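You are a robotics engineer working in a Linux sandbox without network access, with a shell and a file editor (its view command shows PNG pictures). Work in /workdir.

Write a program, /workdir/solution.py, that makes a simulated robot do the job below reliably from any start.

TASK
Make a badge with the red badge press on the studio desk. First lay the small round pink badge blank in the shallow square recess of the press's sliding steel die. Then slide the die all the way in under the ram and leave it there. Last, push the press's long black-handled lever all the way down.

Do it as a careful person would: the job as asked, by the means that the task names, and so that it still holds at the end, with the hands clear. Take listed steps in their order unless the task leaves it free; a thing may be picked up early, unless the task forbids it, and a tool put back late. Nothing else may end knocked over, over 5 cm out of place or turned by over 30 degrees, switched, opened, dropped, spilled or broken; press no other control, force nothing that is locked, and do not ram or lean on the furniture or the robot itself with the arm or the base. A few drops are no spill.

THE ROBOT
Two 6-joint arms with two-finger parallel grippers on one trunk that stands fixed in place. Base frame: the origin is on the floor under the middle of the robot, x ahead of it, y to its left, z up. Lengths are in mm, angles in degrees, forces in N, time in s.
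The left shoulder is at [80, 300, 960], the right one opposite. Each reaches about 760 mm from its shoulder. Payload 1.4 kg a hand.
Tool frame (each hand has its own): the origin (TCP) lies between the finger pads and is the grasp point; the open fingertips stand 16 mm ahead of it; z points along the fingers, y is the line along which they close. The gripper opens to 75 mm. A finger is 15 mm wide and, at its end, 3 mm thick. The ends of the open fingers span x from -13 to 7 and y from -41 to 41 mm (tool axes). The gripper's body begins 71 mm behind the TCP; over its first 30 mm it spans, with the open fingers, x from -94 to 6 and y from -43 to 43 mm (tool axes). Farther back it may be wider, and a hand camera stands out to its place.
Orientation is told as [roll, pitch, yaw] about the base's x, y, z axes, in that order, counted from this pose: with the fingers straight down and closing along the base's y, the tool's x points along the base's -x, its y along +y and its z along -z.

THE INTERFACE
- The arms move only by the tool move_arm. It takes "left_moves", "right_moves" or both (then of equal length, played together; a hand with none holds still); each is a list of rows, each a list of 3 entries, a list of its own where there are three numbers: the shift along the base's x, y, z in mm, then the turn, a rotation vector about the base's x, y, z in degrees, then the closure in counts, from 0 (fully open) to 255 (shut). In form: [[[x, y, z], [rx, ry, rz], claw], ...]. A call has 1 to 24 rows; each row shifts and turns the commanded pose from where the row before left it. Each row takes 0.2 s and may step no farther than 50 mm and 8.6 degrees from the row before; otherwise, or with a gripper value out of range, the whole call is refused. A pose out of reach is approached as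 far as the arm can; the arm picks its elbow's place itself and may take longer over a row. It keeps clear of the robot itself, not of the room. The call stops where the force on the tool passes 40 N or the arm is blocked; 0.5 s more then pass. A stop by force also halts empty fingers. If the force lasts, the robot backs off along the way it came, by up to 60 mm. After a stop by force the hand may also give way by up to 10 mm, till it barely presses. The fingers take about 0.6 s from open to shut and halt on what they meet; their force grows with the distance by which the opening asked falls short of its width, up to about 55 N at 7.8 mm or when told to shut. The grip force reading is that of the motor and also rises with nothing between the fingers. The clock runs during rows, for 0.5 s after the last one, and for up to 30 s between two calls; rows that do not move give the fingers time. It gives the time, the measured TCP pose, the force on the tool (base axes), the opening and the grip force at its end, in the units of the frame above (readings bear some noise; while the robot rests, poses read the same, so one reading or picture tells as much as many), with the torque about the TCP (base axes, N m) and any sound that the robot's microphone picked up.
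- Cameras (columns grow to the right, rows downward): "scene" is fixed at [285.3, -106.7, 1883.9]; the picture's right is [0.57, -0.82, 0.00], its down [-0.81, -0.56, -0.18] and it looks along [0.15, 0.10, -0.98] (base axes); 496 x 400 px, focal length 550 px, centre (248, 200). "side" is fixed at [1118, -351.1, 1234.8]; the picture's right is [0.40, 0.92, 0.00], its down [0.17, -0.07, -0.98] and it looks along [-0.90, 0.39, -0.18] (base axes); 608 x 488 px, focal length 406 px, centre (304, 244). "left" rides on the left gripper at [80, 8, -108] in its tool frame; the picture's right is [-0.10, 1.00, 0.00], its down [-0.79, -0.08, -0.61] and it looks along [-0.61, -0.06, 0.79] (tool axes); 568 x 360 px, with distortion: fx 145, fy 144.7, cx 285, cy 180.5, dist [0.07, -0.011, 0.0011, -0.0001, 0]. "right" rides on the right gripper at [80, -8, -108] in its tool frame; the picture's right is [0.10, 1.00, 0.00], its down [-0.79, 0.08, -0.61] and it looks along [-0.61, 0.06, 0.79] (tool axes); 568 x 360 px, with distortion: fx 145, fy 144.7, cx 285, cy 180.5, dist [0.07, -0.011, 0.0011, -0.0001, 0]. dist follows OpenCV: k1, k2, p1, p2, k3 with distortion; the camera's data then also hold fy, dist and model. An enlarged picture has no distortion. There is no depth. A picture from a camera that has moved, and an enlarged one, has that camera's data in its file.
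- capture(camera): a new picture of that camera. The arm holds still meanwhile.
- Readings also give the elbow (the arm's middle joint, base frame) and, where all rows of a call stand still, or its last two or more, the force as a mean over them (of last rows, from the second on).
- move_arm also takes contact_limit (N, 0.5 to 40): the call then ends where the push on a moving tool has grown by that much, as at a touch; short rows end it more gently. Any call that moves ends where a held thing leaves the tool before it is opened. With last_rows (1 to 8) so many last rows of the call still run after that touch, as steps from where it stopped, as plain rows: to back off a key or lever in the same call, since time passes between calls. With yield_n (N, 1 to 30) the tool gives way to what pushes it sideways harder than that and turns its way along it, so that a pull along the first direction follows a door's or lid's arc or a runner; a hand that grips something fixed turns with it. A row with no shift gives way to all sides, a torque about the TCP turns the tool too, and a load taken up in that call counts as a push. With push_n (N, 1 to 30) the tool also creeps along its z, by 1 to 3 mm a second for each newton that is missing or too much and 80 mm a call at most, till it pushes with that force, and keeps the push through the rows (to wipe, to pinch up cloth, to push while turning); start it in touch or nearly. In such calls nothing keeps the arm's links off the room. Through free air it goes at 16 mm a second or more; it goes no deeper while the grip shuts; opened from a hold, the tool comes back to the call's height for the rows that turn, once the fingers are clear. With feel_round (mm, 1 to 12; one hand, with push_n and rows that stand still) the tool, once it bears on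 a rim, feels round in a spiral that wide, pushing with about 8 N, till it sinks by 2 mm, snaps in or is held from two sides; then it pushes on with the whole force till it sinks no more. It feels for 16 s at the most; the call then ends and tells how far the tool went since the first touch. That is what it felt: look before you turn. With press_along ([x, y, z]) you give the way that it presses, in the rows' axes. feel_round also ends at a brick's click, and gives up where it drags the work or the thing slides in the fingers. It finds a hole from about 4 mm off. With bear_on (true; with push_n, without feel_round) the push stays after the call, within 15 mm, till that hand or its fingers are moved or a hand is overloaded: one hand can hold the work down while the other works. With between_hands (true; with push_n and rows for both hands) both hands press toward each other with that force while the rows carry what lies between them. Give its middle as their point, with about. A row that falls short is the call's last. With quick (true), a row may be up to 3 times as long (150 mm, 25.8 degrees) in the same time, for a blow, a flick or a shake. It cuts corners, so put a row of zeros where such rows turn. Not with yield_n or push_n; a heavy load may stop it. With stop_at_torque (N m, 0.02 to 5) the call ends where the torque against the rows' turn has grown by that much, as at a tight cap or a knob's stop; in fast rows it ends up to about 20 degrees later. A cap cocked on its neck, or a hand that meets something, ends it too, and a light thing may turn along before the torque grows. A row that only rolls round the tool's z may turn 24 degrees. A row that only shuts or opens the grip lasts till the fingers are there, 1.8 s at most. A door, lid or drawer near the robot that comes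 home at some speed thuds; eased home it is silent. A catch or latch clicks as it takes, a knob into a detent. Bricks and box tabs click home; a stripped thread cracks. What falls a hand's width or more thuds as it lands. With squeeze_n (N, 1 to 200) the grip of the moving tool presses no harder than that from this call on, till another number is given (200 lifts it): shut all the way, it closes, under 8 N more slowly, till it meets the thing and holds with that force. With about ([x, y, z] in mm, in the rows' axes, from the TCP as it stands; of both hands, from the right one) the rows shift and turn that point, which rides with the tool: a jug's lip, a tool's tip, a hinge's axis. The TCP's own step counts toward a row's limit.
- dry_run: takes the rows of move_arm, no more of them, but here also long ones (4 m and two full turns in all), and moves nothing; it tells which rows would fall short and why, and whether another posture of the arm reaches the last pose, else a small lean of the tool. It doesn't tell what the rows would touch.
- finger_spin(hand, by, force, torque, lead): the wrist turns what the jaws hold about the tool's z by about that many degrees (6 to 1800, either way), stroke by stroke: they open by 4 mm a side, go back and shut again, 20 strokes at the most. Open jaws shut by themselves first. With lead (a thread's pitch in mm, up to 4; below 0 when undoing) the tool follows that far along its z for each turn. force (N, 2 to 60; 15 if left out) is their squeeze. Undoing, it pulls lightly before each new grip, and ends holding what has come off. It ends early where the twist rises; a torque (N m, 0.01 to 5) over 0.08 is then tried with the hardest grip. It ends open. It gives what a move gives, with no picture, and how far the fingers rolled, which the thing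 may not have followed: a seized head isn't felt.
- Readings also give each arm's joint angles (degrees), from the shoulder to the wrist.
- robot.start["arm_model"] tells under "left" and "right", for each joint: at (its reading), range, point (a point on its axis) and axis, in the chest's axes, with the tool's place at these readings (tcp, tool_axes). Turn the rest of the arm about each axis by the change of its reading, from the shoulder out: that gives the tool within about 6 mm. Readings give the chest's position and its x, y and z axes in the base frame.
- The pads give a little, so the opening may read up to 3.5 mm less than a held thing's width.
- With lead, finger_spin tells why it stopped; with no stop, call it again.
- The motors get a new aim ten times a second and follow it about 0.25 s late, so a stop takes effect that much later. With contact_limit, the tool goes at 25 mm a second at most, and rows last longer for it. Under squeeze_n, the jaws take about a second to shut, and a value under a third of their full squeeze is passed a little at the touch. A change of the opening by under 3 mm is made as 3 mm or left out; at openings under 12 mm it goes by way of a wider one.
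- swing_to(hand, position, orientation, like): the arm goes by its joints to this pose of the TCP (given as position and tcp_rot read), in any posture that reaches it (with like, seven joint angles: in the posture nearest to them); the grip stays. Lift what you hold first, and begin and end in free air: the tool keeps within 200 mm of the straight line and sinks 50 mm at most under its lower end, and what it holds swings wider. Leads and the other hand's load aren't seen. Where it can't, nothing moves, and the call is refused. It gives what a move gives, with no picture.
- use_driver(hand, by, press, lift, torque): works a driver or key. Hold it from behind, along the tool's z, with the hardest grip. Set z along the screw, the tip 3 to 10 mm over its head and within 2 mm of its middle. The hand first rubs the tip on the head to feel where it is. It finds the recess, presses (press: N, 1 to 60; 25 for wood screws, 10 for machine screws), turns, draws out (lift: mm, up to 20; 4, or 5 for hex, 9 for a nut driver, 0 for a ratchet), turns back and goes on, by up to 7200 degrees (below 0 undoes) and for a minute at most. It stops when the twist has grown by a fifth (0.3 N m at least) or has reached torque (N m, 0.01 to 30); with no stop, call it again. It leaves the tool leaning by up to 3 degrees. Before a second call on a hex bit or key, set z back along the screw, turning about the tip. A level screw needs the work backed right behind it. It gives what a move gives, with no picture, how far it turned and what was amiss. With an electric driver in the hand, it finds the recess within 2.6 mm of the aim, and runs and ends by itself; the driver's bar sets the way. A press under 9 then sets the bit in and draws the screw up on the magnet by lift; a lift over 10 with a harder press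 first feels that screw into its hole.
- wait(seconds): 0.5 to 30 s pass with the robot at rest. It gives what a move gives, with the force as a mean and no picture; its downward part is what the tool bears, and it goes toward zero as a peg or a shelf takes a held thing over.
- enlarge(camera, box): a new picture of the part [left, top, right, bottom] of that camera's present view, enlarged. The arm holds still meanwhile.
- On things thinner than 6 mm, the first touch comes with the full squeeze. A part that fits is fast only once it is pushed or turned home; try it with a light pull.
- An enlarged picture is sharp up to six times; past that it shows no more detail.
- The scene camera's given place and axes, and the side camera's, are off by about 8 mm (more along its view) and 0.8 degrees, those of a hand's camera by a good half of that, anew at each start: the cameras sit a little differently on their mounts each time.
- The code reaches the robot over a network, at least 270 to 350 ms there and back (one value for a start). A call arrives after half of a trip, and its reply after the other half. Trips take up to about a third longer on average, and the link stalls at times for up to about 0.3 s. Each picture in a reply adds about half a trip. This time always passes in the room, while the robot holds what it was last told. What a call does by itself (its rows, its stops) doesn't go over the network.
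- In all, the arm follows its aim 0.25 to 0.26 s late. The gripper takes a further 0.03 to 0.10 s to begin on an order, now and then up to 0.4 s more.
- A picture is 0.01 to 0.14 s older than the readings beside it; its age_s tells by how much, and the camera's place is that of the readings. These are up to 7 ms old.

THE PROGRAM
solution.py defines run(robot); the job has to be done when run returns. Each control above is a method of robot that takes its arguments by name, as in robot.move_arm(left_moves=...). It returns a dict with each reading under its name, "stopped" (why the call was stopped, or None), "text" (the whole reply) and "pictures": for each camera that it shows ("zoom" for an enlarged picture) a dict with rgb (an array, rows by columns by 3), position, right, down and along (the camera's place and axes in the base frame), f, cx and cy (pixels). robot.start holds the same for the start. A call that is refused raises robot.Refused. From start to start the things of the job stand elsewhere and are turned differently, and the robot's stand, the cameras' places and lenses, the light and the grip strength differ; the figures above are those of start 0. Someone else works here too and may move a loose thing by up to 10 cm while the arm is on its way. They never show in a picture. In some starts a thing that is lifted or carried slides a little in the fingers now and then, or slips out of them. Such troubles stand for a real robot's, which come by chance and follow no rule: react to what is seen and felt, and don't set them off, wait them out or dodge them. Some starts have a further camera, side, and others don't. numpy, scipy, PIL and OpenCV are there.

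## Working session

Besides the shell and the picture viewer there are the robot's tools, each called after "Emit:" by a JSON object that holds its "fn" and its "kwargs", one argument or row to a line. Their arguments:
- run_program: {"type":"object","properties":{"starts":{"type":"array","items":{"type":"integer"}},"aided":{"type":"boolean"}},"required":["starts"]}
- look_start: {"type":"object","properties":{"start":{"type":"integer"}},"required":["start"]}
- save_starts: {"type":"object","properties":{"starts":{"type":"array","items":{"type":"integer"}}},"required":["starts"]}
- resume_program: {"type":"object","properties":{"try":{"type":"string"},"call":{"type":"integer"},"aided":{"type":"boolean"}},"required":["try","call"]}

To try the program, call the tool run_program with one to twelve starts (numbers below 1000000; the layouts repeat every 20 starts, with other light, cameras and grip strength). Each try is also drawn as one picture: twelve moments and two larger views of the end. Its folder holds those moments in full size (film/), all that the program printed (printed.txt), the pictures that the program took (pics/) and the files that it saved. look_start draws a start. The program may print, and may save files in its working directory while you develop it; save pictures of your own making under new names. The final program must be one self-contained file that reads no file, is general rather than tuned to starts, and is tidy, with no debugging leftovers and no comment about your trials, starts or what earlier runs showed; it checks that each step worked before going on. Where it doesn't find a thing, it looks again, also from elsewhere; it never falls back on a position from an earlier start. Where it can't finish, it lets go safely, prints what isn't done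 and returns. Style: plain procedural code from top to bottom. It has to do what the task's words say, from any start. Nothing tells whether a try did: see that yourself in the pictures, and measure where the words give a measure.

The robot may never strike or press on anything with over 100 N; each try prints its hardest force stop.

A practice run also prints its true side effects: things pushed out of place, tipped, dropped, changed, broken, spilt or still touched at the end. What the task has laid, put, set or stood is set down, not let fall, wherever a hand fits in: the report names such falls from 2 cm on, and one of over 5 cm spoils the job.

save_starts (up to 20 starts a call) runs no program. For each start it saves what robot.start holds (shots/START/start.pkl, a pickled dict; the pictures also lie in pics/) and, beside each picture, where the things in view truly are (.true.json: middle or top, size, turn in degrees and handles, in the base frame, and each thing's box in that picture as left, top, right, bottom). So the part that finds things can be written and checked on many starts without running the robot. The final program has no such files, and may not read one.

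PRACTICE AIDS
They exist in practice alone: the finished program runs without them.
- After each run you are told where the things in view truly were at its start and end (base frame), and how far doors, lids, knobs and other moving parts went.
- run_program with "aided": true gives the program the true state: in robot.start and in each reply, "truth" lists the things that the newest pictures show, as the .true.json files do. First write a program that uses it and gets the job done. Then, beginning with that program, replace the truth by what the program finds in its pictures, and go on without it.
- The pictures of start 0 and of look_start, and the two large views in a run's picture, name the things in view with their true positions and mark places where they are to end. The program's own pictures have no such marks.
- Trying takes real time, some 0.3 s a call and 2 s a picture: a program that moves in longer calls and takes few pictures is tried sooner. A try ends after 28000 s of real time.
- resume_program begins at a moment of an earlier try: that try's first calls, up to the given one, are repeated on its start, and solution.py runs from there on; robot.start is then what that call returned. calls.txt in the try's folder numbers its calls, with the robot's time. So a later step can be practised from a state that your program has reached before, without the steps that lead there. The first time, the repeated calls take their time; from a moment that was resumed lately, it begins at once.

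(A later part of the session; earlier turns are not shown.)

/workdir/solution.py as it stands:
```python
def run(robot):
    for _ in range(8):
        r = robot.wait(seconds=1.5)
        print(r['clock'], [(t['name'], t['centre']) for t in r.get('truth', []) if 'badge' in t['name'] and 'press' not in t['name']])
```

```bash
cd /workdir; cat build.sh; wc -l see.py act.py; cat act.py
```

```text
#!/bin/sh
# dev: build.sh [extra.py]   final: build.sh final
cd /workdir
if [ "$1" = final ]; then cat see.py act.py | grep -v '^ *note(' > solution.py; else cat see.py act.py $1 devwrap.py > solution.py; fi
python3 -m py_compile solution.py
  481 see.py
  760 act.py
 1241 total


# ---------------------------------------------------------------- the arm

def new_arm(robot, hand):
    """What is known of one arm. Its skew is the rotation from the tool's true orientation to the one that is read."""
    model = robot.start['arm_model'][hand]
    joints = [number for number, axis in enumerate(model['axis']) if any(axis)]
    chest = np.array(robot.start['chest position']), np.array(robot.start['chest axes']).T
    u, _, vt = np.linalg.svd(chest[1] @ np.array(model['tool_axes']).T)
    arm = {'hand': hand, 'side': 1 if hand == 'left' else -1, 'joints': joints,
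           'angles': np.array(model['at'])[joints], 'limits': np.array(model['range'])[joints],
           'points': place(chest, np.array(model['point'])[joints]),
           'axes': unit(np.array(model['axis'])[joints] @ chest[1].T), 'home': (place(chest, model['tcp']), u @ vt),
           'claw': 0, 'skew': np.eye(3), 'lens': robot.start['pictures'][hand], 'lens shift': None, 'failed yaws': []}
    take_readings(arm, robot.start)
    arm['aim'] = arm['read']
    eye = eye_of(arm['lens'])
    arm['mount'] = local(arm['read'], eye[0]), arm['read'][1].T @ eye[1]
    return arm


def take_readings(arm, reply):
    hand = arm['hand']
    rotation = Rotation.from_euler('xyz', reply[hand + '_tcp_rot'], degrees=True).as_matrix() @ DOWNWARD
    arm['read'] = np.array(reply[hand + '_position'], float), rotation
    arm['posture'] = np.array(reply[hand + '_joint angles'], float)[arm['joints']]
    arm['width'] = reply[hand + '_gripper_width']


def tool_of(arm):
    return arm['read'][0], arm['skew'].T @ arm['read'][1]


def chain(arm, angles):
    """The tool's pose and the joints' points and axes at these joint angles."""
    link, points, axes = (np.zeros(3), np.eye(3)), [], []
    spins = Rotation.from_rotvec(arm['axes'] * (angles - arm['angles'])[:, None], degrees=True).as_matrix()
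    for point, axis, spin in zip(arm['points'], arm['axes'], spins):
        points.append(place(link, point))
        axes.append(link[1] @ axis)
        link = place(link, point - spin @ point), link[1] @ spin
    return (place(link, arm['home'][0]), link[1] @ arm['home'][1]), np.array(points), np.array(axes)


def arm_hulls(arm):
    """Corners of convex shapes that hold the arm's links, its hand and the hand's camera."""
    ball = 75 * np.vstack([np.eye(3), -np.eye(3)])
    points = np.vstack([chain(arm, arm['posture'])[1], place(arm['read'], arm['mount'][0])])
    hand = np.vstack([points[-2] + ball, place(arm['read'], np.vstack(hand_hulls(arm['width'])))])
    return [np.vstack([a + ball, b + ball]) for a, b in zip(points, points[1:])] + [hand]


def bearing_to(arm, point):
    return heading(point - arm['points'][0])


def joint_angles(arm, pose, margin):
    """The joint angles for a pose, this far within their limits; None where it is out of reach."""
    angles = arm['angles'].copy()
    angles[0] += arm['axes'][0][2] * (bearing_to(arm, pose[0]) - bearing_to(arm, arm['home'][0]))
    low, high = arm['limits'][:, 0] + margin, arm['limits'][:, 1] - margin
    low[2] = STRETCHED + 4 * margin
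    for _ in range(30):
        tool, points, axes = chain(arm, angles)
        error = np.r_[pose[0] - tool[0], 200 * np.radians(twist(arm['skew'] @ pose[1] @ tool[1].T))]
        if length(error) < .2:
            return angles
        jacobian = np.c_[np.cross(axes, tool[0] - points), 200 * axes].T
        step = np.degrees(np.linalg.solve(jacobian.T @ jacobian + 25 * np.eye(6), jacobian.T @ error))
        angles = np.clip(angles + step * min(1, 25 / np.abs(step).max()), low, high)
    return None


def leaning(yaw, pitch, roll=0.):
    """The tool's orientation with the fingers leaning from straight down by pitch, toward the heading yaw."""
    return turn([0, 0, yaw]) @ turn([0, -pitch, 0]) @ DOWNWARD @ turn([0, 0, roll])


def with_tip_at(point, rotation):
    return point - rotation @ TIP, rotation


def shifted(pose, shift):
    return pose[0] + shift, pose[1]


def least_pitch(arm, pose_at, lowest, highest=90.):
    """The smallest pitch at which pose_at(pitch) is in easy reach, or failing that, in reach; else None."""
    for margin in (8., 6., 4.):
        for pitch in np.arange(lowest, highest + .1, 2.):
            if joint_angles(arm, pose_at(pitch), margin) is not None:
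                return pitch
    return None


def within_reach(arm, aim):
    """The command, drawn toward the shoulder where it would stretch the arm."""
    inward = unit((arm['points'][0] - aim[0]) * [1, 1, 0])
    for pull in np.arange(0., 40., 2.):
        if joint_angles(arm, (aim[0] + pull * inward, arm['skew'].T @ aim[1]), 3.) is not None:
            return shifted(aim, pull * inward)
    return aim


def command(robot, arm, aims, width=None, stride=40., **options):
    """Takes the commanded pose through these poses, as they are read. Returns whether the arm went on to the end."""
    if width is not None:
        arm['claw'] = int(np.clip(round((75 - width) * 3.4), 0, 255))
    rows = []
    for aim in aims:
        aim = within_reach(arm, aim)
        shift, spin = aim[0] - arm['aim'][0], twist(aim[1] @ arm['aim'][1].T)
        count = int(max(length(shift) / stride, length(spin) / 7)) + 1
        rows += [[(shift / count).tolist(), (spin / count).tolist(), arm['claw']]] * count
        arm['aim'] = aim
    for first in range(0, len(rows), 24):
        reply = robot.move_arm(**{arm['hand'] + '_moves': rows[first:first + 24]}, **options)
        take_readings(arm, reply)
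        if reply['stopped']:
            arm['aim'] = arm['read']
            return False
    return True


def aim_for(arm, pose):
    """The command for a true pose, allowing for how the tool trails its command now."""
    return arm['aim'][0] + pose[0] - arm['read'][0], pose[1] @ tool_of(arm)[1].T @ arm['aim'][1]


def nudged(arm, shift, slope=0.):
    """The command changed by the least turn of the joints that shifts the fingertips and slopes the line between them."""
    tool, points, axes = chain(arm, arm['posture'])
    jacobian = np.c_[np.radians(np.cross(axes, place(tool, TIP) - points)), np.cross(axes, tool[1][:, 1]) @ UP].T
    after = chain(arm, arm['posture'] + np.linalg.pinv(jacobian) @ np.r_[shift, slope])[0]
    return arm['aim'][0] + after[0] - tool[0], after[1] @ tool[1].T @ arm['aim'][1]


def move(robot, arm, poses, width=None, stride=40., within=None):
    """Goes through true poses; with within, it corrects the last one until it is that near."""
    went = command(robot, arm, [aim_for(arm, pose) for pose in poses], width, stride)
    for _ in range(3):
        if went and within and length(arm['read'][0] - poses[-1][0]) > within:
            went = command(robot, arm, [aim_for(arm, poses[-1])], stride=stride)
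    return went


def set_fingers(robot, arm, width, **options):
    return command(robot, arm, [arm['aim']], width, **options)


def land(robot, arm, aim):
    """Comes down on a commanded pose from the same side in every joint, so that their friction acts alike each time."""
    here, off = chain(arm, arm['posture'])[0], chain(arm, arm['posture'] + DETOUR)[0]
    shift, spin = off[0] - here[0], twist(off[1] @ here[1].T)
    way = [(aim[0] + share * shift, turn(share * spin) @ aim[1]) for share in (1, 1, 1, .8, .6, .4, .2, 0, 0, 0)]
    return command(robot, arm, [shifted(arm['aim'], 14 * UP)] + way)


def travel(robot, arm, press, pose, width):
    """Goes to a pose in free air, above the die and its knob and round the front of the press's head."""
    frame, rotation = press['frame'], tool_of(arm)[1]
    here, there = local(frame, tool_of(arm)[0]), local(frame, pose[0])
    start, end = np.maximum(here, [-np.inf, -np.inf, 95]), np.maximum(there, [-np.inf, -np.inf, 95])
    way = [(start, rotation), (end, pose[1])]
    if any(u > -90 and abs(v) < 110 for u, v, _ in np.linspace(start, end, 20)):
        front = [-100, np.inf, np.inf]
        way[1:1] = [(np.minimum(start, front), rotation), (np.minimum(end, front), pose[1])]
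    went = move(robot, arm, [(place(frame, spot), turned) for spot, turned in way], width, within=8.)
    if went and there[2] < 95:
        went = move(robot, arm, [pose], stride=20., within=10.)
    note('travel', there, 'miss', tool_of(arm)[0] - pose[0], 'elbow', arm['posture'][2])
    return went


def pressing_aim(arm, angles, point, force):
    """The command under which the soft joints keep these angles while the hand puts that force on a point."""
    _, points, axes = chain(arm, angles)
    give = np.degrees(np.cross(axes, point - points) @ force / STIFFNESS)
    return chain(arm, angles + give * MOST_GIVE / max(np.abs(give).max(), MOST_GIVE))[0]


def push_home(robot, arm, stations, slack, most):
    """Pushes a handle through stations (tool pose, point of contact, direction) until it stands at its stop.

    The force grows, up to most, where the hand falls behind. Returns whether the hand came to a stand within slack
    of the last station and stayed there under a harder push."""
    arm['aim'], force, stalls = arm['read'], 2., 0
    for pose, point, way in stations:
        angles = joint_angles(arm, pose, 0.)
        went = command(robot, arm, [pressing_aim(arm, angles, point, force * way)], stride=20.)
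        behind = (pose[0] - arm['read'][0]) @ way
        note('station', 'force', force, 'behind', behind, 'off', arm['read'][0] - pose[0])
        if not went or behind < -1.5 * slack:
            return False
        force = np.clip(force + np.clip(.12 * behind, -2, 3), 0, most - 6)
    while (stalls < 3 or force < most / 2) and force < most and behind > -slack:
        force, before = force + 2, behind
        angles = joint_angles(arm, shifted(pose, max(4 - behind, 0) * way), 0.)
        if angles is None or not command(robot, arm, [pressing_aim(arm, angles, point, force * way)] * 3, stride=10.):
            return stalls > 0
        behind = (pose[0] - arm['read'][0]) @ way
        stalls = stalls + 1 if before - behind < slack / 12 and behind < slack else 0
        note('stop', 'force', force, 'behind', behind, 'off', arm['read'][0] - pose[0])
    return stalls >= 3


# ---------------------------------------------------------------- looking

def enlarged(robot, camera, lens, eye, point, radius):
    """An enlarged picture of what lies within radius of a point."""
    size = np.array(lens['rgb'].shape[1::-1])
    centre = pixels(lens, eye, point)
    extent = length(pixels(lens, eye, point + radius * eye[1].T[:2]) - centre).max()
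    half = size * np.clip(extent / size[1], 1 / 12, 1 / 2)
    centre = np.clip(centre, half, size - half)
    box = [int(round(edge)) for edge in np.r_[centre - half, centre + half]]
    return dict(robot.enlarge(camera=camera, box=box)['pictures']['zoom'])


def hand_eye(arm):
    """The true pose of the hand's camera."""
    tool = tool_of(arm)
    shift = 0 if arm['lens shift'] is None else arm['lens shift']
    return place(tool, arm['mount'][0] + shift), tool[1] @ arm['mount'][1]


def hand_picture(robot, arm, point, radius):
    """An enlarged picture from the hand's camera, with the fingers marked as hidden, and the camera's pose."""
    picture = enlarged(robot, arm['hand'], arm['lens'], hand_eye(arm), point, radius)
    position, axes = eye_of(picture)
    rotation = axes @ arm['mount'][1].T
    arm['read'] = position - rotation @ arm['mount'][0], rotation
    margin = int((5 if arm['lens shift'] is None else 1) * picture['f'] / 145)
    cover(picture, hand_eye(arm), [place(tool_of(arm), hull) for hull in hand_hulls(arm['width'])], margin)
    return picture, hand_eye(arm)


def straighten(arm, rotation, point):
    """Books a rotation that the hand's camera wrongly sees as the arm's skew, and corrects a point seen with it."""
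    arm['skew'] = turn(twist(arm['skew'] @ rotation))
    return arm['read'][0] + rotation.T @ (point - arm['read'][0])


def find_press(robot, arms):
    """Finds the press and what stands round it with the fixed cameras, drawing the hands back if they are in the way."""
    for attempt, palest in enumerate((.14, .24, .09)):
        pictures = [dict(robot.capture(camera=camera)['pictures'][camera])
                    for camera in ('scene', 'side')[:attempt + 1] if camera in robot.start['pictures']]
        for picture in pictures:
            frame, slide, share = press_from_afar(picture, palest)
            note('afar', frame[0], share)
            if share > .7 - .08 * attempt:
                frame = frame[0], turn([0, 0, heading(frame[1][:, 0])])
                clutter = clutter_in(pictures[0], frame, [hull for arm in arms for hull in arm_hulls(arm)])
                return {'frame': frame, 'frame from afar': frame, 'slide': slide, 'clutter': clutter, 'surveyed': False}
        for arm in arms:
            move(robot, arm, [shifted(tool_of(arm), [-50, 50 * arm['side'], 20])])
    raise RuntimeError('the press was not found')


def look_at_press(robot, arm, press, rough=False, blank=None):
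    """Measures the press, and with it the arm's skew, with the hand's camera. Returns whether the model fitted."""
    frame = press['frame']
    target = place(frame, [(-70 if rough else -95) + press['slide'] * .4, 0, 30])
    picture, eye = hand_picture(robot, arm, target, 125 if rough else 82)
    if blank is not None:
        cover(picture, eye, [circle(blank, UP, 23., np.arange(12) * np.pi / 6)], 6)
    for span in (0, 10 if rough else 6) if press['surveyed'] else (10,):
        seen, slide, share = fit_press(picture, eye, frame, press['slide'], (24, 16, 12, 8, 5, 5, 3, 2), span)
        note('press', 'span', span, 'share', share, 'slide', slide, 'shift', local(frame, place(seen, [-80, 0, 40])) - [-80, 0, 40], 'turn', twist(seen[1] @ frame[1].T))
        if share > (.62 if span else .7) and length(twist(seen[1] @ frame[1].T)) < 14:
            press['frame'] = straighten(arm, seen[1] @ frame[1].T, seen[0]), frame[1]
            press['slide'], press['surveyed'] = slide, True
            return True
    return False


def survey(robot, arm, press):
    """Looks at the press from above its front end, and from elsewhere if need be. Returns whether it was measured."""
    for spot in ([-115, 10, 115], [-150, 40, 130], [-130, -20, 150]):
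        point, yaw = place(press['frame'], np.multiply(spot, [1, arm['side'], 1])), die_yaw(arm, press)
        pitch = least_pitch(arm, lambda pitch: with_tip_at(point, leaning(yaw, pitch)), 34.)
        if pitch is not None:
            travel(robot, arm, press, with_tip_at(point, leaning(yaw, pitch)), 70)
            if look_at_press(robot, arm, press, rough=True):
                return True
    return False


def measure_lens_shift(robot, arm):
< truncated lines 301-485 >
... z in (DIE_TOP, KNOB_TOP + 1)]
    cover(picture, eye, [place(press['frame'], np.vstack(knob))], 1)
    tool = tool_of(arm)
    seen = ring_in(picture, eye, place(tool, grip[0]), tool[1] @ grip[1], 16.)
    if seen is None or length(local(tool, seen[0]) - TIP) > 15:
        return None
    note('held', local(tool, seen[0]) - TIP, np.degrees(seen[1][:2]), arm['width'])
    return local(tool, seen[0]), tool[1].T @ seen[1]


def straddle(robot, arm, press, centre, normal):
    """Brings the open fingertips down on both sides of the blank, level with its underside.

    Returns where the blank then is in tool axes; None if it has gone or the hand does not get there."""
    askew = length(normal[:2]) > .12
    upright = normal if askew else UP
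    yaw, pitch = grasp_turn(arm, press, centre, upright) or grasp_turn(arm, press, centre)
    axes, rotation = tilt_to(upright) @ turn([0, 0, yaw]), tilt_to(upright) @ leaning(yaw, pitch)
    reach = axes @ [2.5 / np.tan(np.radians(2 * pitch)), 0, BLANK_HEIGHT]
    move(robot, arm, [with_tip_at(centre - reach + 24 * upright, rotation)], OPENING, 15., within=8.)
    aim = aim_for(arm, with_tip_at(centre - reach + 7 * upright, rotation))
    for attempt in range(9):
        if not land(robot, arm, aim):
            break
        seen = look_at_blank(robot, arm, centre, normal)
        if seen is None or length(seen[0] - centre) > 20:
            return None
        centre, normal = seen
        if attempt == 0:
            trail = arm['aim'][0] - arm['read'][0]
            if not askew and not on_die(press, centre) and length(normal[:2]) < .06:
                centre, normal = straighten(arm, tilt_to(normal), centre), UP
        error = (place(tool_of(arm), TIP) - (centre - reach)) @ axes
        slope = np.degrees(tool_of(arm)[1][:, 1] @ upright)
        note('grasp error', error, 'slope', slope, 'trail', arm['aim'][0] - arm['read'][0] - trail, 'elbow', arm['posture'][2])
        if max(abs(error[0]) / 1.6, abs(error[1]) / 3.5, error[2] / .95, abs(slope) / 1.3) < 1 + attempt / 7:
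            return local(tool_of(arm), centre), tool_of(arm)[1].T @ upright
        if attempt > 2 and error[2] > 7:
            break
        goal = centre - reach + 6 * (abs(error[1]) > 7 and attempt < 3) * upright
        strain = arm['aim'][0] - arm['read'][0] - trail
        shift = goal - place(tool_of(arm), TIP) + np.clip(strain, -4, 4) - strain
        aim = nudged(arm, shift, -slope) if attempt else aim_for(arm, with_tip_at(goal, rotation))
    arm['failed yaws'].append(yaw)
    return None


def hemmed_in(press, centre):
    """Whether the blank lies so close to a side of the base or of the die that a finger has no room."""
    u, v, _ = local(press['frame'], centre)
    return abs(u) < 155 and 44 < abs(v) < 110


def work_clear(robot, arm, press, centre, normal):
    """Works the blank toward the open desk with the shut fingertips, which press lightly down. Returns where it goes.

    A blank that lies flat is drawn by its top; one that leans on the press is pushed off by its raised edge."""
    spot = local(press['frame'], centre)
    side = np.sign(spot[1])
    if length(normal[:2]) < .12:
        start, end = spot + [4, 2 * side, 0], np.array([spot[0] - 45, side * max(abs(spot[1]), 145), BLANK_HEIGHT])
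    else:
        across = min(abs(spot[1]) - 42, 23)
        way = np.array([np.sqrt(24 ** 2 - across ** 2), side * across, 0])
        start, end = spot - way + 3 * UP, spot + 1.2 * way
    points, yaw = place(press['frame'], np.linspace(start, end, 8)), die_yaw(arm, press) + 18 * arm['side']
    farthest = max(points, key=lambda point: length(point - arm['points'][0]))
    pitch = least_pitch(arm, lambda pitch: with_tip_at(farthest, leaning(yaw, pitch)), 28., 66.)
    if pitch is None:
        raise RuntimeError('the blank lies out of reach')
    poses = [with_tip_at(point, leaning(yaw, pitch)) for point in points]
    move(robot, arm, [shifted(poses[0], 35 * UP), shifted(poses[0], 12 * UP)], 0, 15., within=2.)
    note('draw from', local(press['frame'], place(tool_of(arm), TIP)), 'for', start, 'blank', spot)
    arm['aim'] = arm['read']
    aims = [pressing_aim(arm, joint_angles(arm, pose, 0.), pose[0], -4 * UP) for pose in poses]
    command(robot, arm, aims[:1], stride=8.)
    note('draw down', local(press['frame'], place(tool_of(arm), TIP)))
    command(robot, arm, aims[1:], stride=8.)
    note('draw to', local(press['frame'], place(tool_of(arm), TIP)))
    command(robot, arm, [shifted(arm['aim'], 60 * UP)], stride=15.)
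    return (spot + end) / 2


def pick_up(robot, arm, press, centre, normal):
    """Takes the blank by its rim and lifts it a little. Returns where it is in tool axes, or None."""
    grip = straddle(robot, arm, press, centre, normal)
    if grip is None:
        return None
    set_fingers(robot, arm, 0, squeeze_n=15)
    note('closed', arm['width'])
    if arm['width'] > 30:
        move(robot, arm, [shifted(tool_of(arm), 16 * UP)], stride=8., within=7.)
    return held_blank(robot, arm, press, (grip[0] * [1, 0, 1], grip[1]))


def let_go(robot, arm, press):
    """Lowers whatever the fingers hold onto what lies below, opens them and lifts the hand."""
    if arm['claw'] == 255 and arm['width'] > 30:
        tip = local(press['frame'], place(tool_of(arm), TIP))
        above = tip + circle(50 * UP, UP, np.array([0., 22.]), np.arange(8) * np.pi / 4).reshape(-1, 3)
        drop = min(first_hit(press_parts(press['slide']), spot, -UP[None])[0][0] for spot in above) - 50
        move(robot, arm, [shifted(tool_of(arm), -max(drop - 1, 0) * UP)], stride=8., within=3.)
    set_fingers(robot, arm, OPENING, squeeze_n=200)
    move(robot, arm, [shifted(tool_of(arm), 35 * UP)], stride=15.)


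def carry_to_die(robot, arm, press):
    """Carries the blank low over the desk and in from the side of the press. Returns whether nothing stopped it."""
    frame, tool = press['frame'], tool_of(arm)
    u, v, _ = local(frame, place(tool, TIP))
    side = 1 if v > 0 else -1
    if abs(u) < 150 and abs(v) < 85:
        way = [[u, v, 56]]
    else:
        way = [[-115, 140 * side, 26], [-100, 128 * side, 50]]
        if u < 0 and abs(v) < 110:
            way.insert(0, [min(u, -190), 120 * side, 24])
    rotation = leaning(die_yaw(arm, press), np.degrees(np.arccos(-tool[1][2, 2])))
    over_die = [[-92, 60 * side, 57]] * (len(way) > 1) + [[DIE_U + press['slide'] - 5, 0, 57]]
    return (move(robot, arm, [with_tip_at(place(frame, spot), tool[1]) for spot in way], stride=20., within=6.)
            and move(robot, arm, [with_tip_at(place(frame, spot), rotation) for spot in over_die], stride=20.))


def set_in_recess(robot, arm, press, grip):
    """Lands the blank until it hangs just over the recess, and lets go. Returns whether it got that far."""
    going, unclear = carry_to_die(robot, arm, press), 0
    for attempt in range(24):
        if not going or arm['width'] < 30 or unclear > 2:
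            break
        held = held_blank(robot, arm, press, grip)
        if held is None or not look_at_press(robot, arm, press, blank=place(tool_of(arm), held[0])):
            going, unclear = move(robot, arm, [shifted(tool_of(arm), 10 * UP)], stride=10.), unclear + 1
            continue
        tool, grip = tool_of(arm), held
        error = off_recess(press, place(tool, grip[0]))[:2]
        gap = local(press['frame'], place(tool, TIP))[2] - DIE_TOP
        note('place error', error, 'gap', gap, 'slope', np.degrees(tool[1][2, 1]), 'elbow', arm['posture'][2])
        if np.abs(error).max() < .55 + .02 * attempt and gap < 4.2:
            set_fingers(robot, arm, OPENING)
            return True
        shift = press['frame'][1] @ np.r_[-error, (2.6 if attempt else 4.) - gap]
        gain = 1. if attempt < 2 or length(shift) > 4 else .55
        going = land(robot, arm, nudged(arm, gain * shift, -np.degrees(tool[1][2, 1]) * (attempt < 2)))
    return False


def lay_blank(robot, arm, press):
    """Finds the blank and lays it in the recess, again and again until it is seen to lie there."""
    seen = find_blank(robot, arm, press)
    for _ in range(12):
        if seated(press, *seen):
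            return
        if hemmed_in(press, seen[0]) or grasp_turn(arm, press, seen[0]) is None:
            spot = work_clear(robot, arm, press, *seen)
            seen = look_from_above(robot, arm, press, spot) or find_blank(robot, arm, press)
            continue
        grip, seen = pick_up(robot, arm, press, *seen), None
        laid = grip is not None and set_in_recess(robot, arm, press, grip)
        let_go(robot, arm, press)
        if laid and look_at_press(robot, arm, press):
            seen = look_at_blank(robot, arm, place(press['frame'], [RECESS_U + press['slide'], 0, DIE_TOP + 1]))
        seen = seen or find_blank(robot, arm, press)
    if not seated(press, *seen):
        raise RuntimeError('the blank does not come to lie in the recess')


# ---------------------------------------------------------------- the die and the lever

def knob_pose(arm, press, slide):
    """The tool's pose on the die's knob; a flat hand pushes best and stays clear of the press's head."""
    point = place(press['frame'], [KNOB_U + slide + 3, 0, KNOB_TOP - 14])

    def pose_at(pitch):
        return with_tip_at(point, leaning(heading(press['frame'][1][:, 0]), pitch))

    far = length((point - arm['points'][0])[:2])
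    pitch = least_pitch(arm, pose_at, max(30 + .14 * slide, min(far / 9, 54)), 64.)
    if pitch is None:
        raise RuntimeError('the knob is out of reach')
    return pose_at(pitch)


def slide_die(robot, arm, press):
    """Takes the die by its knob, pushes it against its stop and looks whether it stands there."""
    along = press['frame'][1][:, 0]
    for attempt in range(4):
        poses = [knob_pose(arm, press, slide) for slide in np.linspace(press['slide'], DIE_TRAVEL + 4, 7)]
        travel(robot, arm, press, shifted(poses[0], 32 * UP), 50)
        move(robot, arm, poses[:1], stride=10., within=3.)
        set_fingers(robot, arm, 0, squeeze_n=45)
        note('knob', arm['width'], local(press['frame'], place(tool_of(arm), TIP)))
        home = False
        if 9 < arm['width'] < 22:
            start = place(tool_of(arm), TIP)
            home = push_home(robot, arm, [(pose, pose[0], along) for pose in poses[1:]], 14., 16.)
            note('home', home)
            press['slide'] = min(press['slide'] + (place(tool_of(arm), TIP) - start) @ along, DIE_TRAVEL)
            command(robot, arm, [pressing_aim(arm, arm['posture'], arm['read'][0], 2 * along)], stride=10.)
        set_fingers(robot, arm, 50, squeeze_n=200)
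        move(robot, arm, [shifted(tool_of(arm), 40 * UP - 40 * along)], stride=15.)
        if not survey(robot, arm, press):
            raise RuntimeError('the die cannot be seen')
        seen_home, felt_home = press['slide'] > DIE_TRAVEL - .6, home and press['slide'] > DIE_TRAVEL - 8
        if (seen_home and felt_home) or (attempt > 0 and (seen_home or felt_home)):
            return
    raise RuntimeError('the die does not go all the way in')


def lever_station(arm, press, rise):
    """The tool's pose with the lever's handle between the fingers, the handle's place and its way down."""
    frame = press['frame']
    cosine, sine = np.cos(np.radians(rise)), np.sin(np.radians(rise))
    handle = place(frame, [PIVOT_U - LEVER_LENGTH * cosine, -28 * arm['side'], PIVOT_Z + LEVER_LENGTH * sine])

    def pose_at(pitch):
        rotation = leaning(heading(frame[1][:, 0]), pitch, 90 * arm['side'])
        return handle + (FORK_DEPTH - .35 * (rise - LEVER_DOWN)) * rotation[:, 2], rotation

    pitch = least_pitch(arm, pose_at, 16 + .55 * rise, 100.)
    if pitch is None:
        raise RuntimeError('the lever is out of reach')
    return pose_at(pitch), handle, frame[1] @ [-sine, 0, -cosine]


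def before_lever(arm, press):
    """The tool's pose with the open fingers a little short of the lever's handle."""
    fork = lever_station(arm, press, LEVER_UP)[0]
    return shifted(fork, -100 * fork[1][:, 2])


def push_lever(robot, arm, press):
    """Forks the lever's handle, pushes it down to its stop, eases it up again and draws the hand out."""
    axes = press['frame'][1]
    below = shifted(before_lever(arm, press), axes @ [-70, 0, -70])
    move(robot, arm, [shifted(tool_of(arm), axes @ [-40, 0, 80]), below], 72)
    for _ in range(3):
        move(robot, arm, [before_lever(arm, press)], within=5.)
        note('handle was', lever_station(arm, press, LEVER_UP)[1])
        look_at_press(robot, arm, press, rough=True)
        note('handle now', lever_station(arm, press, LEVER_UP)[1])
        stations = [lever_station(arm, press, rise) for rise in np.linspace(LEVER_UP, LEVER_DOWN, 10)[1:]]
        fork, before = lever_station(arm, press, LEVER_UP)[0], before_lever(arm, press)
        move(robot, arm, [before, fork], stride=15., within=6.)
        set_fingers(robot, arm, 0, squeeze_n=6)
        note('fork', local(press['frame'], arm['read'][0]), arm['width'], 'pitch', np.degrees(np.arccos(-fork[1][2, 2])), 'elbow', arm['posture'][2])
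        down, back = False, [fork]
        if 10 < arm['width'] < 36:
            set_fingers(robot, arm, 30, squeeze_n=200)
            down = push_home(robot, arm, stations, 25., 34.)
            note('down', down)
            back = [pose for pose, *_ in stations[::-1] if pose[0][2] > arm['read'][0][2]] + back
        command(robot, arm, [(pose[0], arm['skew'] @ pose[1]) for pose in back], 72, 12., squeeze_n=200)
        note('back', arm['read'][0] - fork[0])
        move(robot, arm, [before, below], stride=20.)
        if down:
            return
    raise RuntimeError('the lever does not go all the way down')


# ---------------------------------------------------------------- the job

def choose_arm(robot, arms, press):
    """Takes the arm that faces the press squarely, and draws the other one back if it is in the way."""
    middle, along = press['frame'][0], press['frame'][1][:, 0]
    arm, other = sorted(arms, key=lambda arm: -unit((middle - arm['points'][0]) * [1, 1, 0]) @ along)
    if length(other['read'][0] - middle) < 480:
        move(robot, other, [shifted(tool_of(other), [-110, 170 * other['side'], 25])])
    return arm


def run(robot):
    steps = [(lay_blank, 'laying the blank in the recess'), (slide_die, 'sliding the die in'),
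             (push_lever, 'pushing the lever down')]
    arms, arm = [new_arm(robot, hand) for hand in ('left', 'right')], None
    try:
        press = find_press(robot, arms)
        arm = choose_arm(robot, arms, press)
        while steps:
            steps[0][0](robot, arm, press)
            del steps[0]
        print('Done: the blank lies in the recess, the die is in and the lever has been all the way down.')
    except (RuntimeError, robot.Refused) as trouble:
        print('Not done: ' + ', '.join(name for _, name in steps) + f' ({trouble}).')
        if arm is not None:
            let_go(robot, arm, press)
```

```bash
cd /workdir; sed -n 298,490p act.py
```

```text
    found = [find_tips(shot[0], other[0], *shot[1:]) for shot, other in zip(shots, shots[::-1])]
    note('tips', found[0] is not None, found[1] is not None)
    if any(tips is None for tips in found):
        return None

    def misses(x):
        return np.ravel([pixels(picture, (eye[0] + tool[1] @ x[:3], eye[1] @ turn([0, 0, x[3]])),
                                place(tool, fingertips(width))) - tips
                         for (picture, eye, tool, width), tips in zip(shots, found)])

    fit = least_squares(misses, np.zeros(4))
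    note('lens', fit.x, 'res', fit.fun)
    return fit.x[:3] if np.abs(fit.fun).max() < 2.5 and length(fit.x[:3]) < 25 else None


def calibrate_lens(robot, arm, press, blank):
    """Holds the fingertips over bare desk beside the press, one place after another, until they can be measured."""
    spots = np.array([[u, v * arm['side'], 28] for u in (-240, -205, -170, -135, -100) for v in (125, 160)]
                     + [[-170, -110 * arm['side'], 28]])
    points = place(press['frame'], spots)
    ranks = np.abs(length(points - arm['points'][0]) - 480)
    if blank is not None:
        backdrops = points + 40 * unit(points - arm['points'][0])
        ranks += 1000 * (length(backdrops - place(press['frame'], blank)) < 70)
    for point in points[np.argsort(ranks)]:
        yaw = bearing_to(arm, point)
        pitch = least_pitch(arm, lambda pitch: with_tip_at(point, leaning(yaw, pitch)), 20., FLATTEST)
        if pitch is not None and travel(robot, arm, press, with_tip_at(point, leaning(yaw, pitch)), 70):
            arm['lens shift'] = measure_lens_shift(robot, arm)
            if arm['lens shift'] is not None:
                press['frame'] = shifted(press['frame'], leaning(die_yaw(arm, press), 34.) @ arm['lens shift'])
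                return
    raise RuntimeError('the fingertips cannot be made out')


def ring_in(picture, eye, centre, normal, slant):
    """The middle of the blank's top and its normal, if the picture shows it near this place."""
    fit = fit_ring(picture, eye, centre, normal)
    if fit[2] < .9:
        fit = max(fit, fit_ring(picture, eye, *match_ring(picture, eye, centre, normal, slant)), key=lambda fit: fit[2])
    note('ring', fit[0], np.degrees(fit[1][:2]), 'share', fit[2])
    return fit[:2] if fit[2] > .6 else None


def look_at_blank(robot, arm, centre, normal=UP, slack=12., slant=8.):
    return ring_in(*hand_picture(robot, arm, centre, BLANK_RADIUS + slack), centre, normal, slant)


def at_press(spot):
    """Whether a place in the press's frame is on the base or close to it."""
    return abs(spot[0]) < 175 and abs(spot[1]) < 110


def blank_from_afar(robot, arm, press):
    """Roughly where the blank lies in the press's frame; None if no camera sees it."""
    best, spot = .6, None
    for camera in (arm['hand'], 'scene', 'side') if press['surveyed'] else ('scene', 'side'):
        if camera not in robot.start['pictures']:
            continue
        whole = robot.capture(camera=camera)['pictures'][camera]
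        frame = press['frame' if camera == arm['hand'] else 'frame from afar']
        eye = hand_eye(arm) if camera == arm['hand'] else eye_of(whole)
        for guess in blank_guesses(whole, eye, frame[0][2] + BLANK_HEIGHT):
            picture = enlarged(robot, camera, whole, eye, guess, 45)
            slant = 36. if at_press(local(frame, guess)) else 8.
            centre, _, share = fit_ring(picture, eye, *match_ring(picture, eye, guess, UP, slant), firm=.2)
            note('blank afar', camera, centre, share)
            if share > best:
                origin, ray = local(frame, eye[0]) - BLANK_HEIGHT * UP, unit(centre - eye[0]) @ frame[1]
                far = first_hit(press_parts(press['slide']), origin, ray[None])[0][0]
                best, spot = share, origin + far * ray + BLANK_HEIGHT * UP
            if best > .8:
                return spot
    return spot


# ---------------------------------------------------------------- the blank

def die_yaw(arm, press):
    """The hand's heading at the die, from which its camera looks past the knob."""
    return heading(press['frame'][1][:, 0]) - 21 * arm['side']


def die_pitch(arm, press):
    """The least lean of the fingers with which they reach the die; the blank has to be taken with as much."""
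    spot = place(press['frame'], [DIE_U + press['slide'], 0, DIE_TOP])
    pitch = least_pitch(arm, lambda pitch: with_tip_at(spot, leaning(die_yaw(arm, press), pitch)), 28., FLATTEST - 4)
    return FLATTEST - 2 if pitch is None else pitch


def off_recess(press, centre):
    """How far the middle of the blank's top is from where it belongs, in the press's axes."""
    return local(press['frame'], centre) - [RECESS_U + press['slide'], 0, DIE_TOP - RECESS_DEPTH + BLANK_HEIGHT]


def on_die(press, centre):
    return np.abs(off_recess(press, centre)[:2]).max() < 30


def seated(press, centre, normal):
    """Whether the blank lies flat in the recess; one that hangs on the rim leans by over four degrees."""
    offset, tilt = off_recess(press, centre), np.degrees(length(normal[:2]))
    note('seat', offset, 'tilt', tilt)
    return np.abs(offset[:2]).max() < RECESS_PLAY + 2 and offset[2] < 3 and tilt < 2.2


def room_at_press(press, tool):
    """How far the open fingers and the hand's camera stay from the press."""
    boxes, posts = press_parts(press['slide'])
    spans = [box[:2] for box in boxes] + [((u - r, -r, low), (u + r, r, high)) for u, r, low, high, _ in posts]
    fingers = [[x, side * (OPENING / 2 + y), z] for side in (-1, 1)
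               for x, y, z in ((7, 4, 8), (-8, 4, 16), (7, 7, -5), (-25, 7, -5), (7, 15, -40), (7, 25, -75), (-94, 25, -75))]
    spots = local(press['frame'], place(tool, fingers + [[100, y, z] for y in (-25, 25) for z in (-90, -125)]))
    return min(np.maximum(low - spots, spots - high).max(1).min() for low, high in spans)


def room_at_clutter(press, tool):
    """How far the hand, seen from above, stays from the things round the press."""
    hand = local(press['frame'], place(tool, np.vstack(hand_hulls(OPENING) + [[100, 0, -110]])))[:, :2]
    hull = cv2.convexHull(np.float32(hand))
    near = press['clutter'][length(press['clutter'] - hand.mean(0)) < 160]
    return min((-cv2.pointPolygonTest(hull, tuple(point), True) for point in near), default=100.)


def grasp_turn(arm, press, centre, normal=UP):
    """Heading and pitch at which the arm reaches the blank with ease, clear of what stands near; None if none does."""
    lowest, straight = die_pitch(arm, press), bearing_to(arm, centre)
    choices = []
    for yaw in [die_yaw(arm, press)] if on_die(press, centre) else straight + np.arange(-50, 51, 10):
        for pitch in np.arange(lowest, FLATTEST + .1, 2.):
            tool = with_tip_at(centre - BLANK_HEIGHT * normal, tilt_to(normal) @ leaning(yaw, pitch))
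            merit = (3 * min(room_at_press(press, tool), 4) + min(room_at_clutter(press, tool), 20)
                     - abs(yaw - straight) / 10 - pitch / 4 - 2 * max(pitch + 4 - FLATTEST, 0)
                     - 12 * sum(abs(yaw - failed) < 15 for failed in arm['failed yaws']))
            choices += [(merit + 2 * margin, yaw, pitch, margin, tool) for margin in (8., 6., 4.)]
    for _, yaw, pitch, margin, tool in sorted(choices, key=lambda choice: -choice[0]):
        if joint_angles(arm, tool, margin) is not None:
            note('turn', yaw - straight, 'pitch', pitch, 'margin', margin, 'room', room_at_press(press, tool), room_at_clutter(press, tool))
            return yaw, pitch
    return None


def look_from_above(robot, arm, press, spot):
    """Takes the hand over a place in the press's frame and looks for the blank there."""
    near, centre = at_press(spot), place(press['frame'], spot)
    if near:
        yaw, pitch = die_yaw(arm, press), die_pitch(arm, press)
    else:
        yaw, pitch = grasp_turn(arm, press, centre) or (bearing_to(arm, centre), 60.)
    point = place(press['frame'], [spot[0], spot[1], 82 if near else 45]) - 15 * turn([0, 0, yaw])[:, 0]
    travel(robot, arm, press, with_tip_at(point, leaning(yaw, pitch)), OPENING)
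    if near:
        look_at_press(robot, arm, press, rough=True)
    return look_at_blank(robot, arm, place(press['frame'], spot), slack=35., slant=36. if near else 8.)


def find_blank(robot, arm, press):
    """The blank's middle and normal as seen from close by; the arm steps aside if it hides the blank."""
    for aside in (None, None, (270, 340), None, (300, 150), (270, 340)):
        if aside is not None:
            point = np.array([aside[0], aside[1] * arm['side'], press['frame'][0][2] + 155])
            travel(robot, arm, press, (point, leaning(bearing_to(arm, point), 20.)), 70)
            press.update(find_press(robot, [arm]))
        spot = blank_from_afar(robot, arm, press)
        if press['surveyed'] or survey(robot, arm, press):
            if arm['lens shift'] is None:
                calibrate_lens(robot, arm, press, spot)
            seen = None if spot is None else look_from_above(robot, arm, press, spot)
            if seen is not None:
                return seen
    raise RuntimeError('the blank was not found')


def held_blank(robot, arm, press, grip):
    """The blank's middle and normal in tool axes, if it is still between the fingers."""
    if arm['width'] < 30:
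        return None
    picture, eye = hand_picture(robot, arm, place(tool_of(arm), grip[0]), BLANK_RADIUS + 8)
    knob = [circle([KNOB_U + press['slide'], 0, z], UP, 10.5, np.arange(12) * np.pi / 6) for z in (DIE_TOP, KNOB_TOP + 1)]
    cover(picture, eye, [place(press['frame'], np.vstack(knob))], 1)
    tool = tool_of(arm)
    seen = ring_in(picture, eye, place(tool, grip[0]), tool[1] @ grip[1], 16.)
    if seen is None or length(local(tool, seen[0]) - TIP) > 15:
        return None
    note('held', local(tool, seen[0]) - TIP, np.degrees(seen[1][:2]), arm['width'])
    return local(tool, seen[0]), tool[1].T @ seen[1]


def straddle(robot, arm, press, centre, normal):
    """Brings the open fingertips down on both sides of the blank, level with its underside.

    Returns where the blank then is in tool axes; None if it has gone or the hand does not get there."""
    askew = length(normal[:2]) > .12
```

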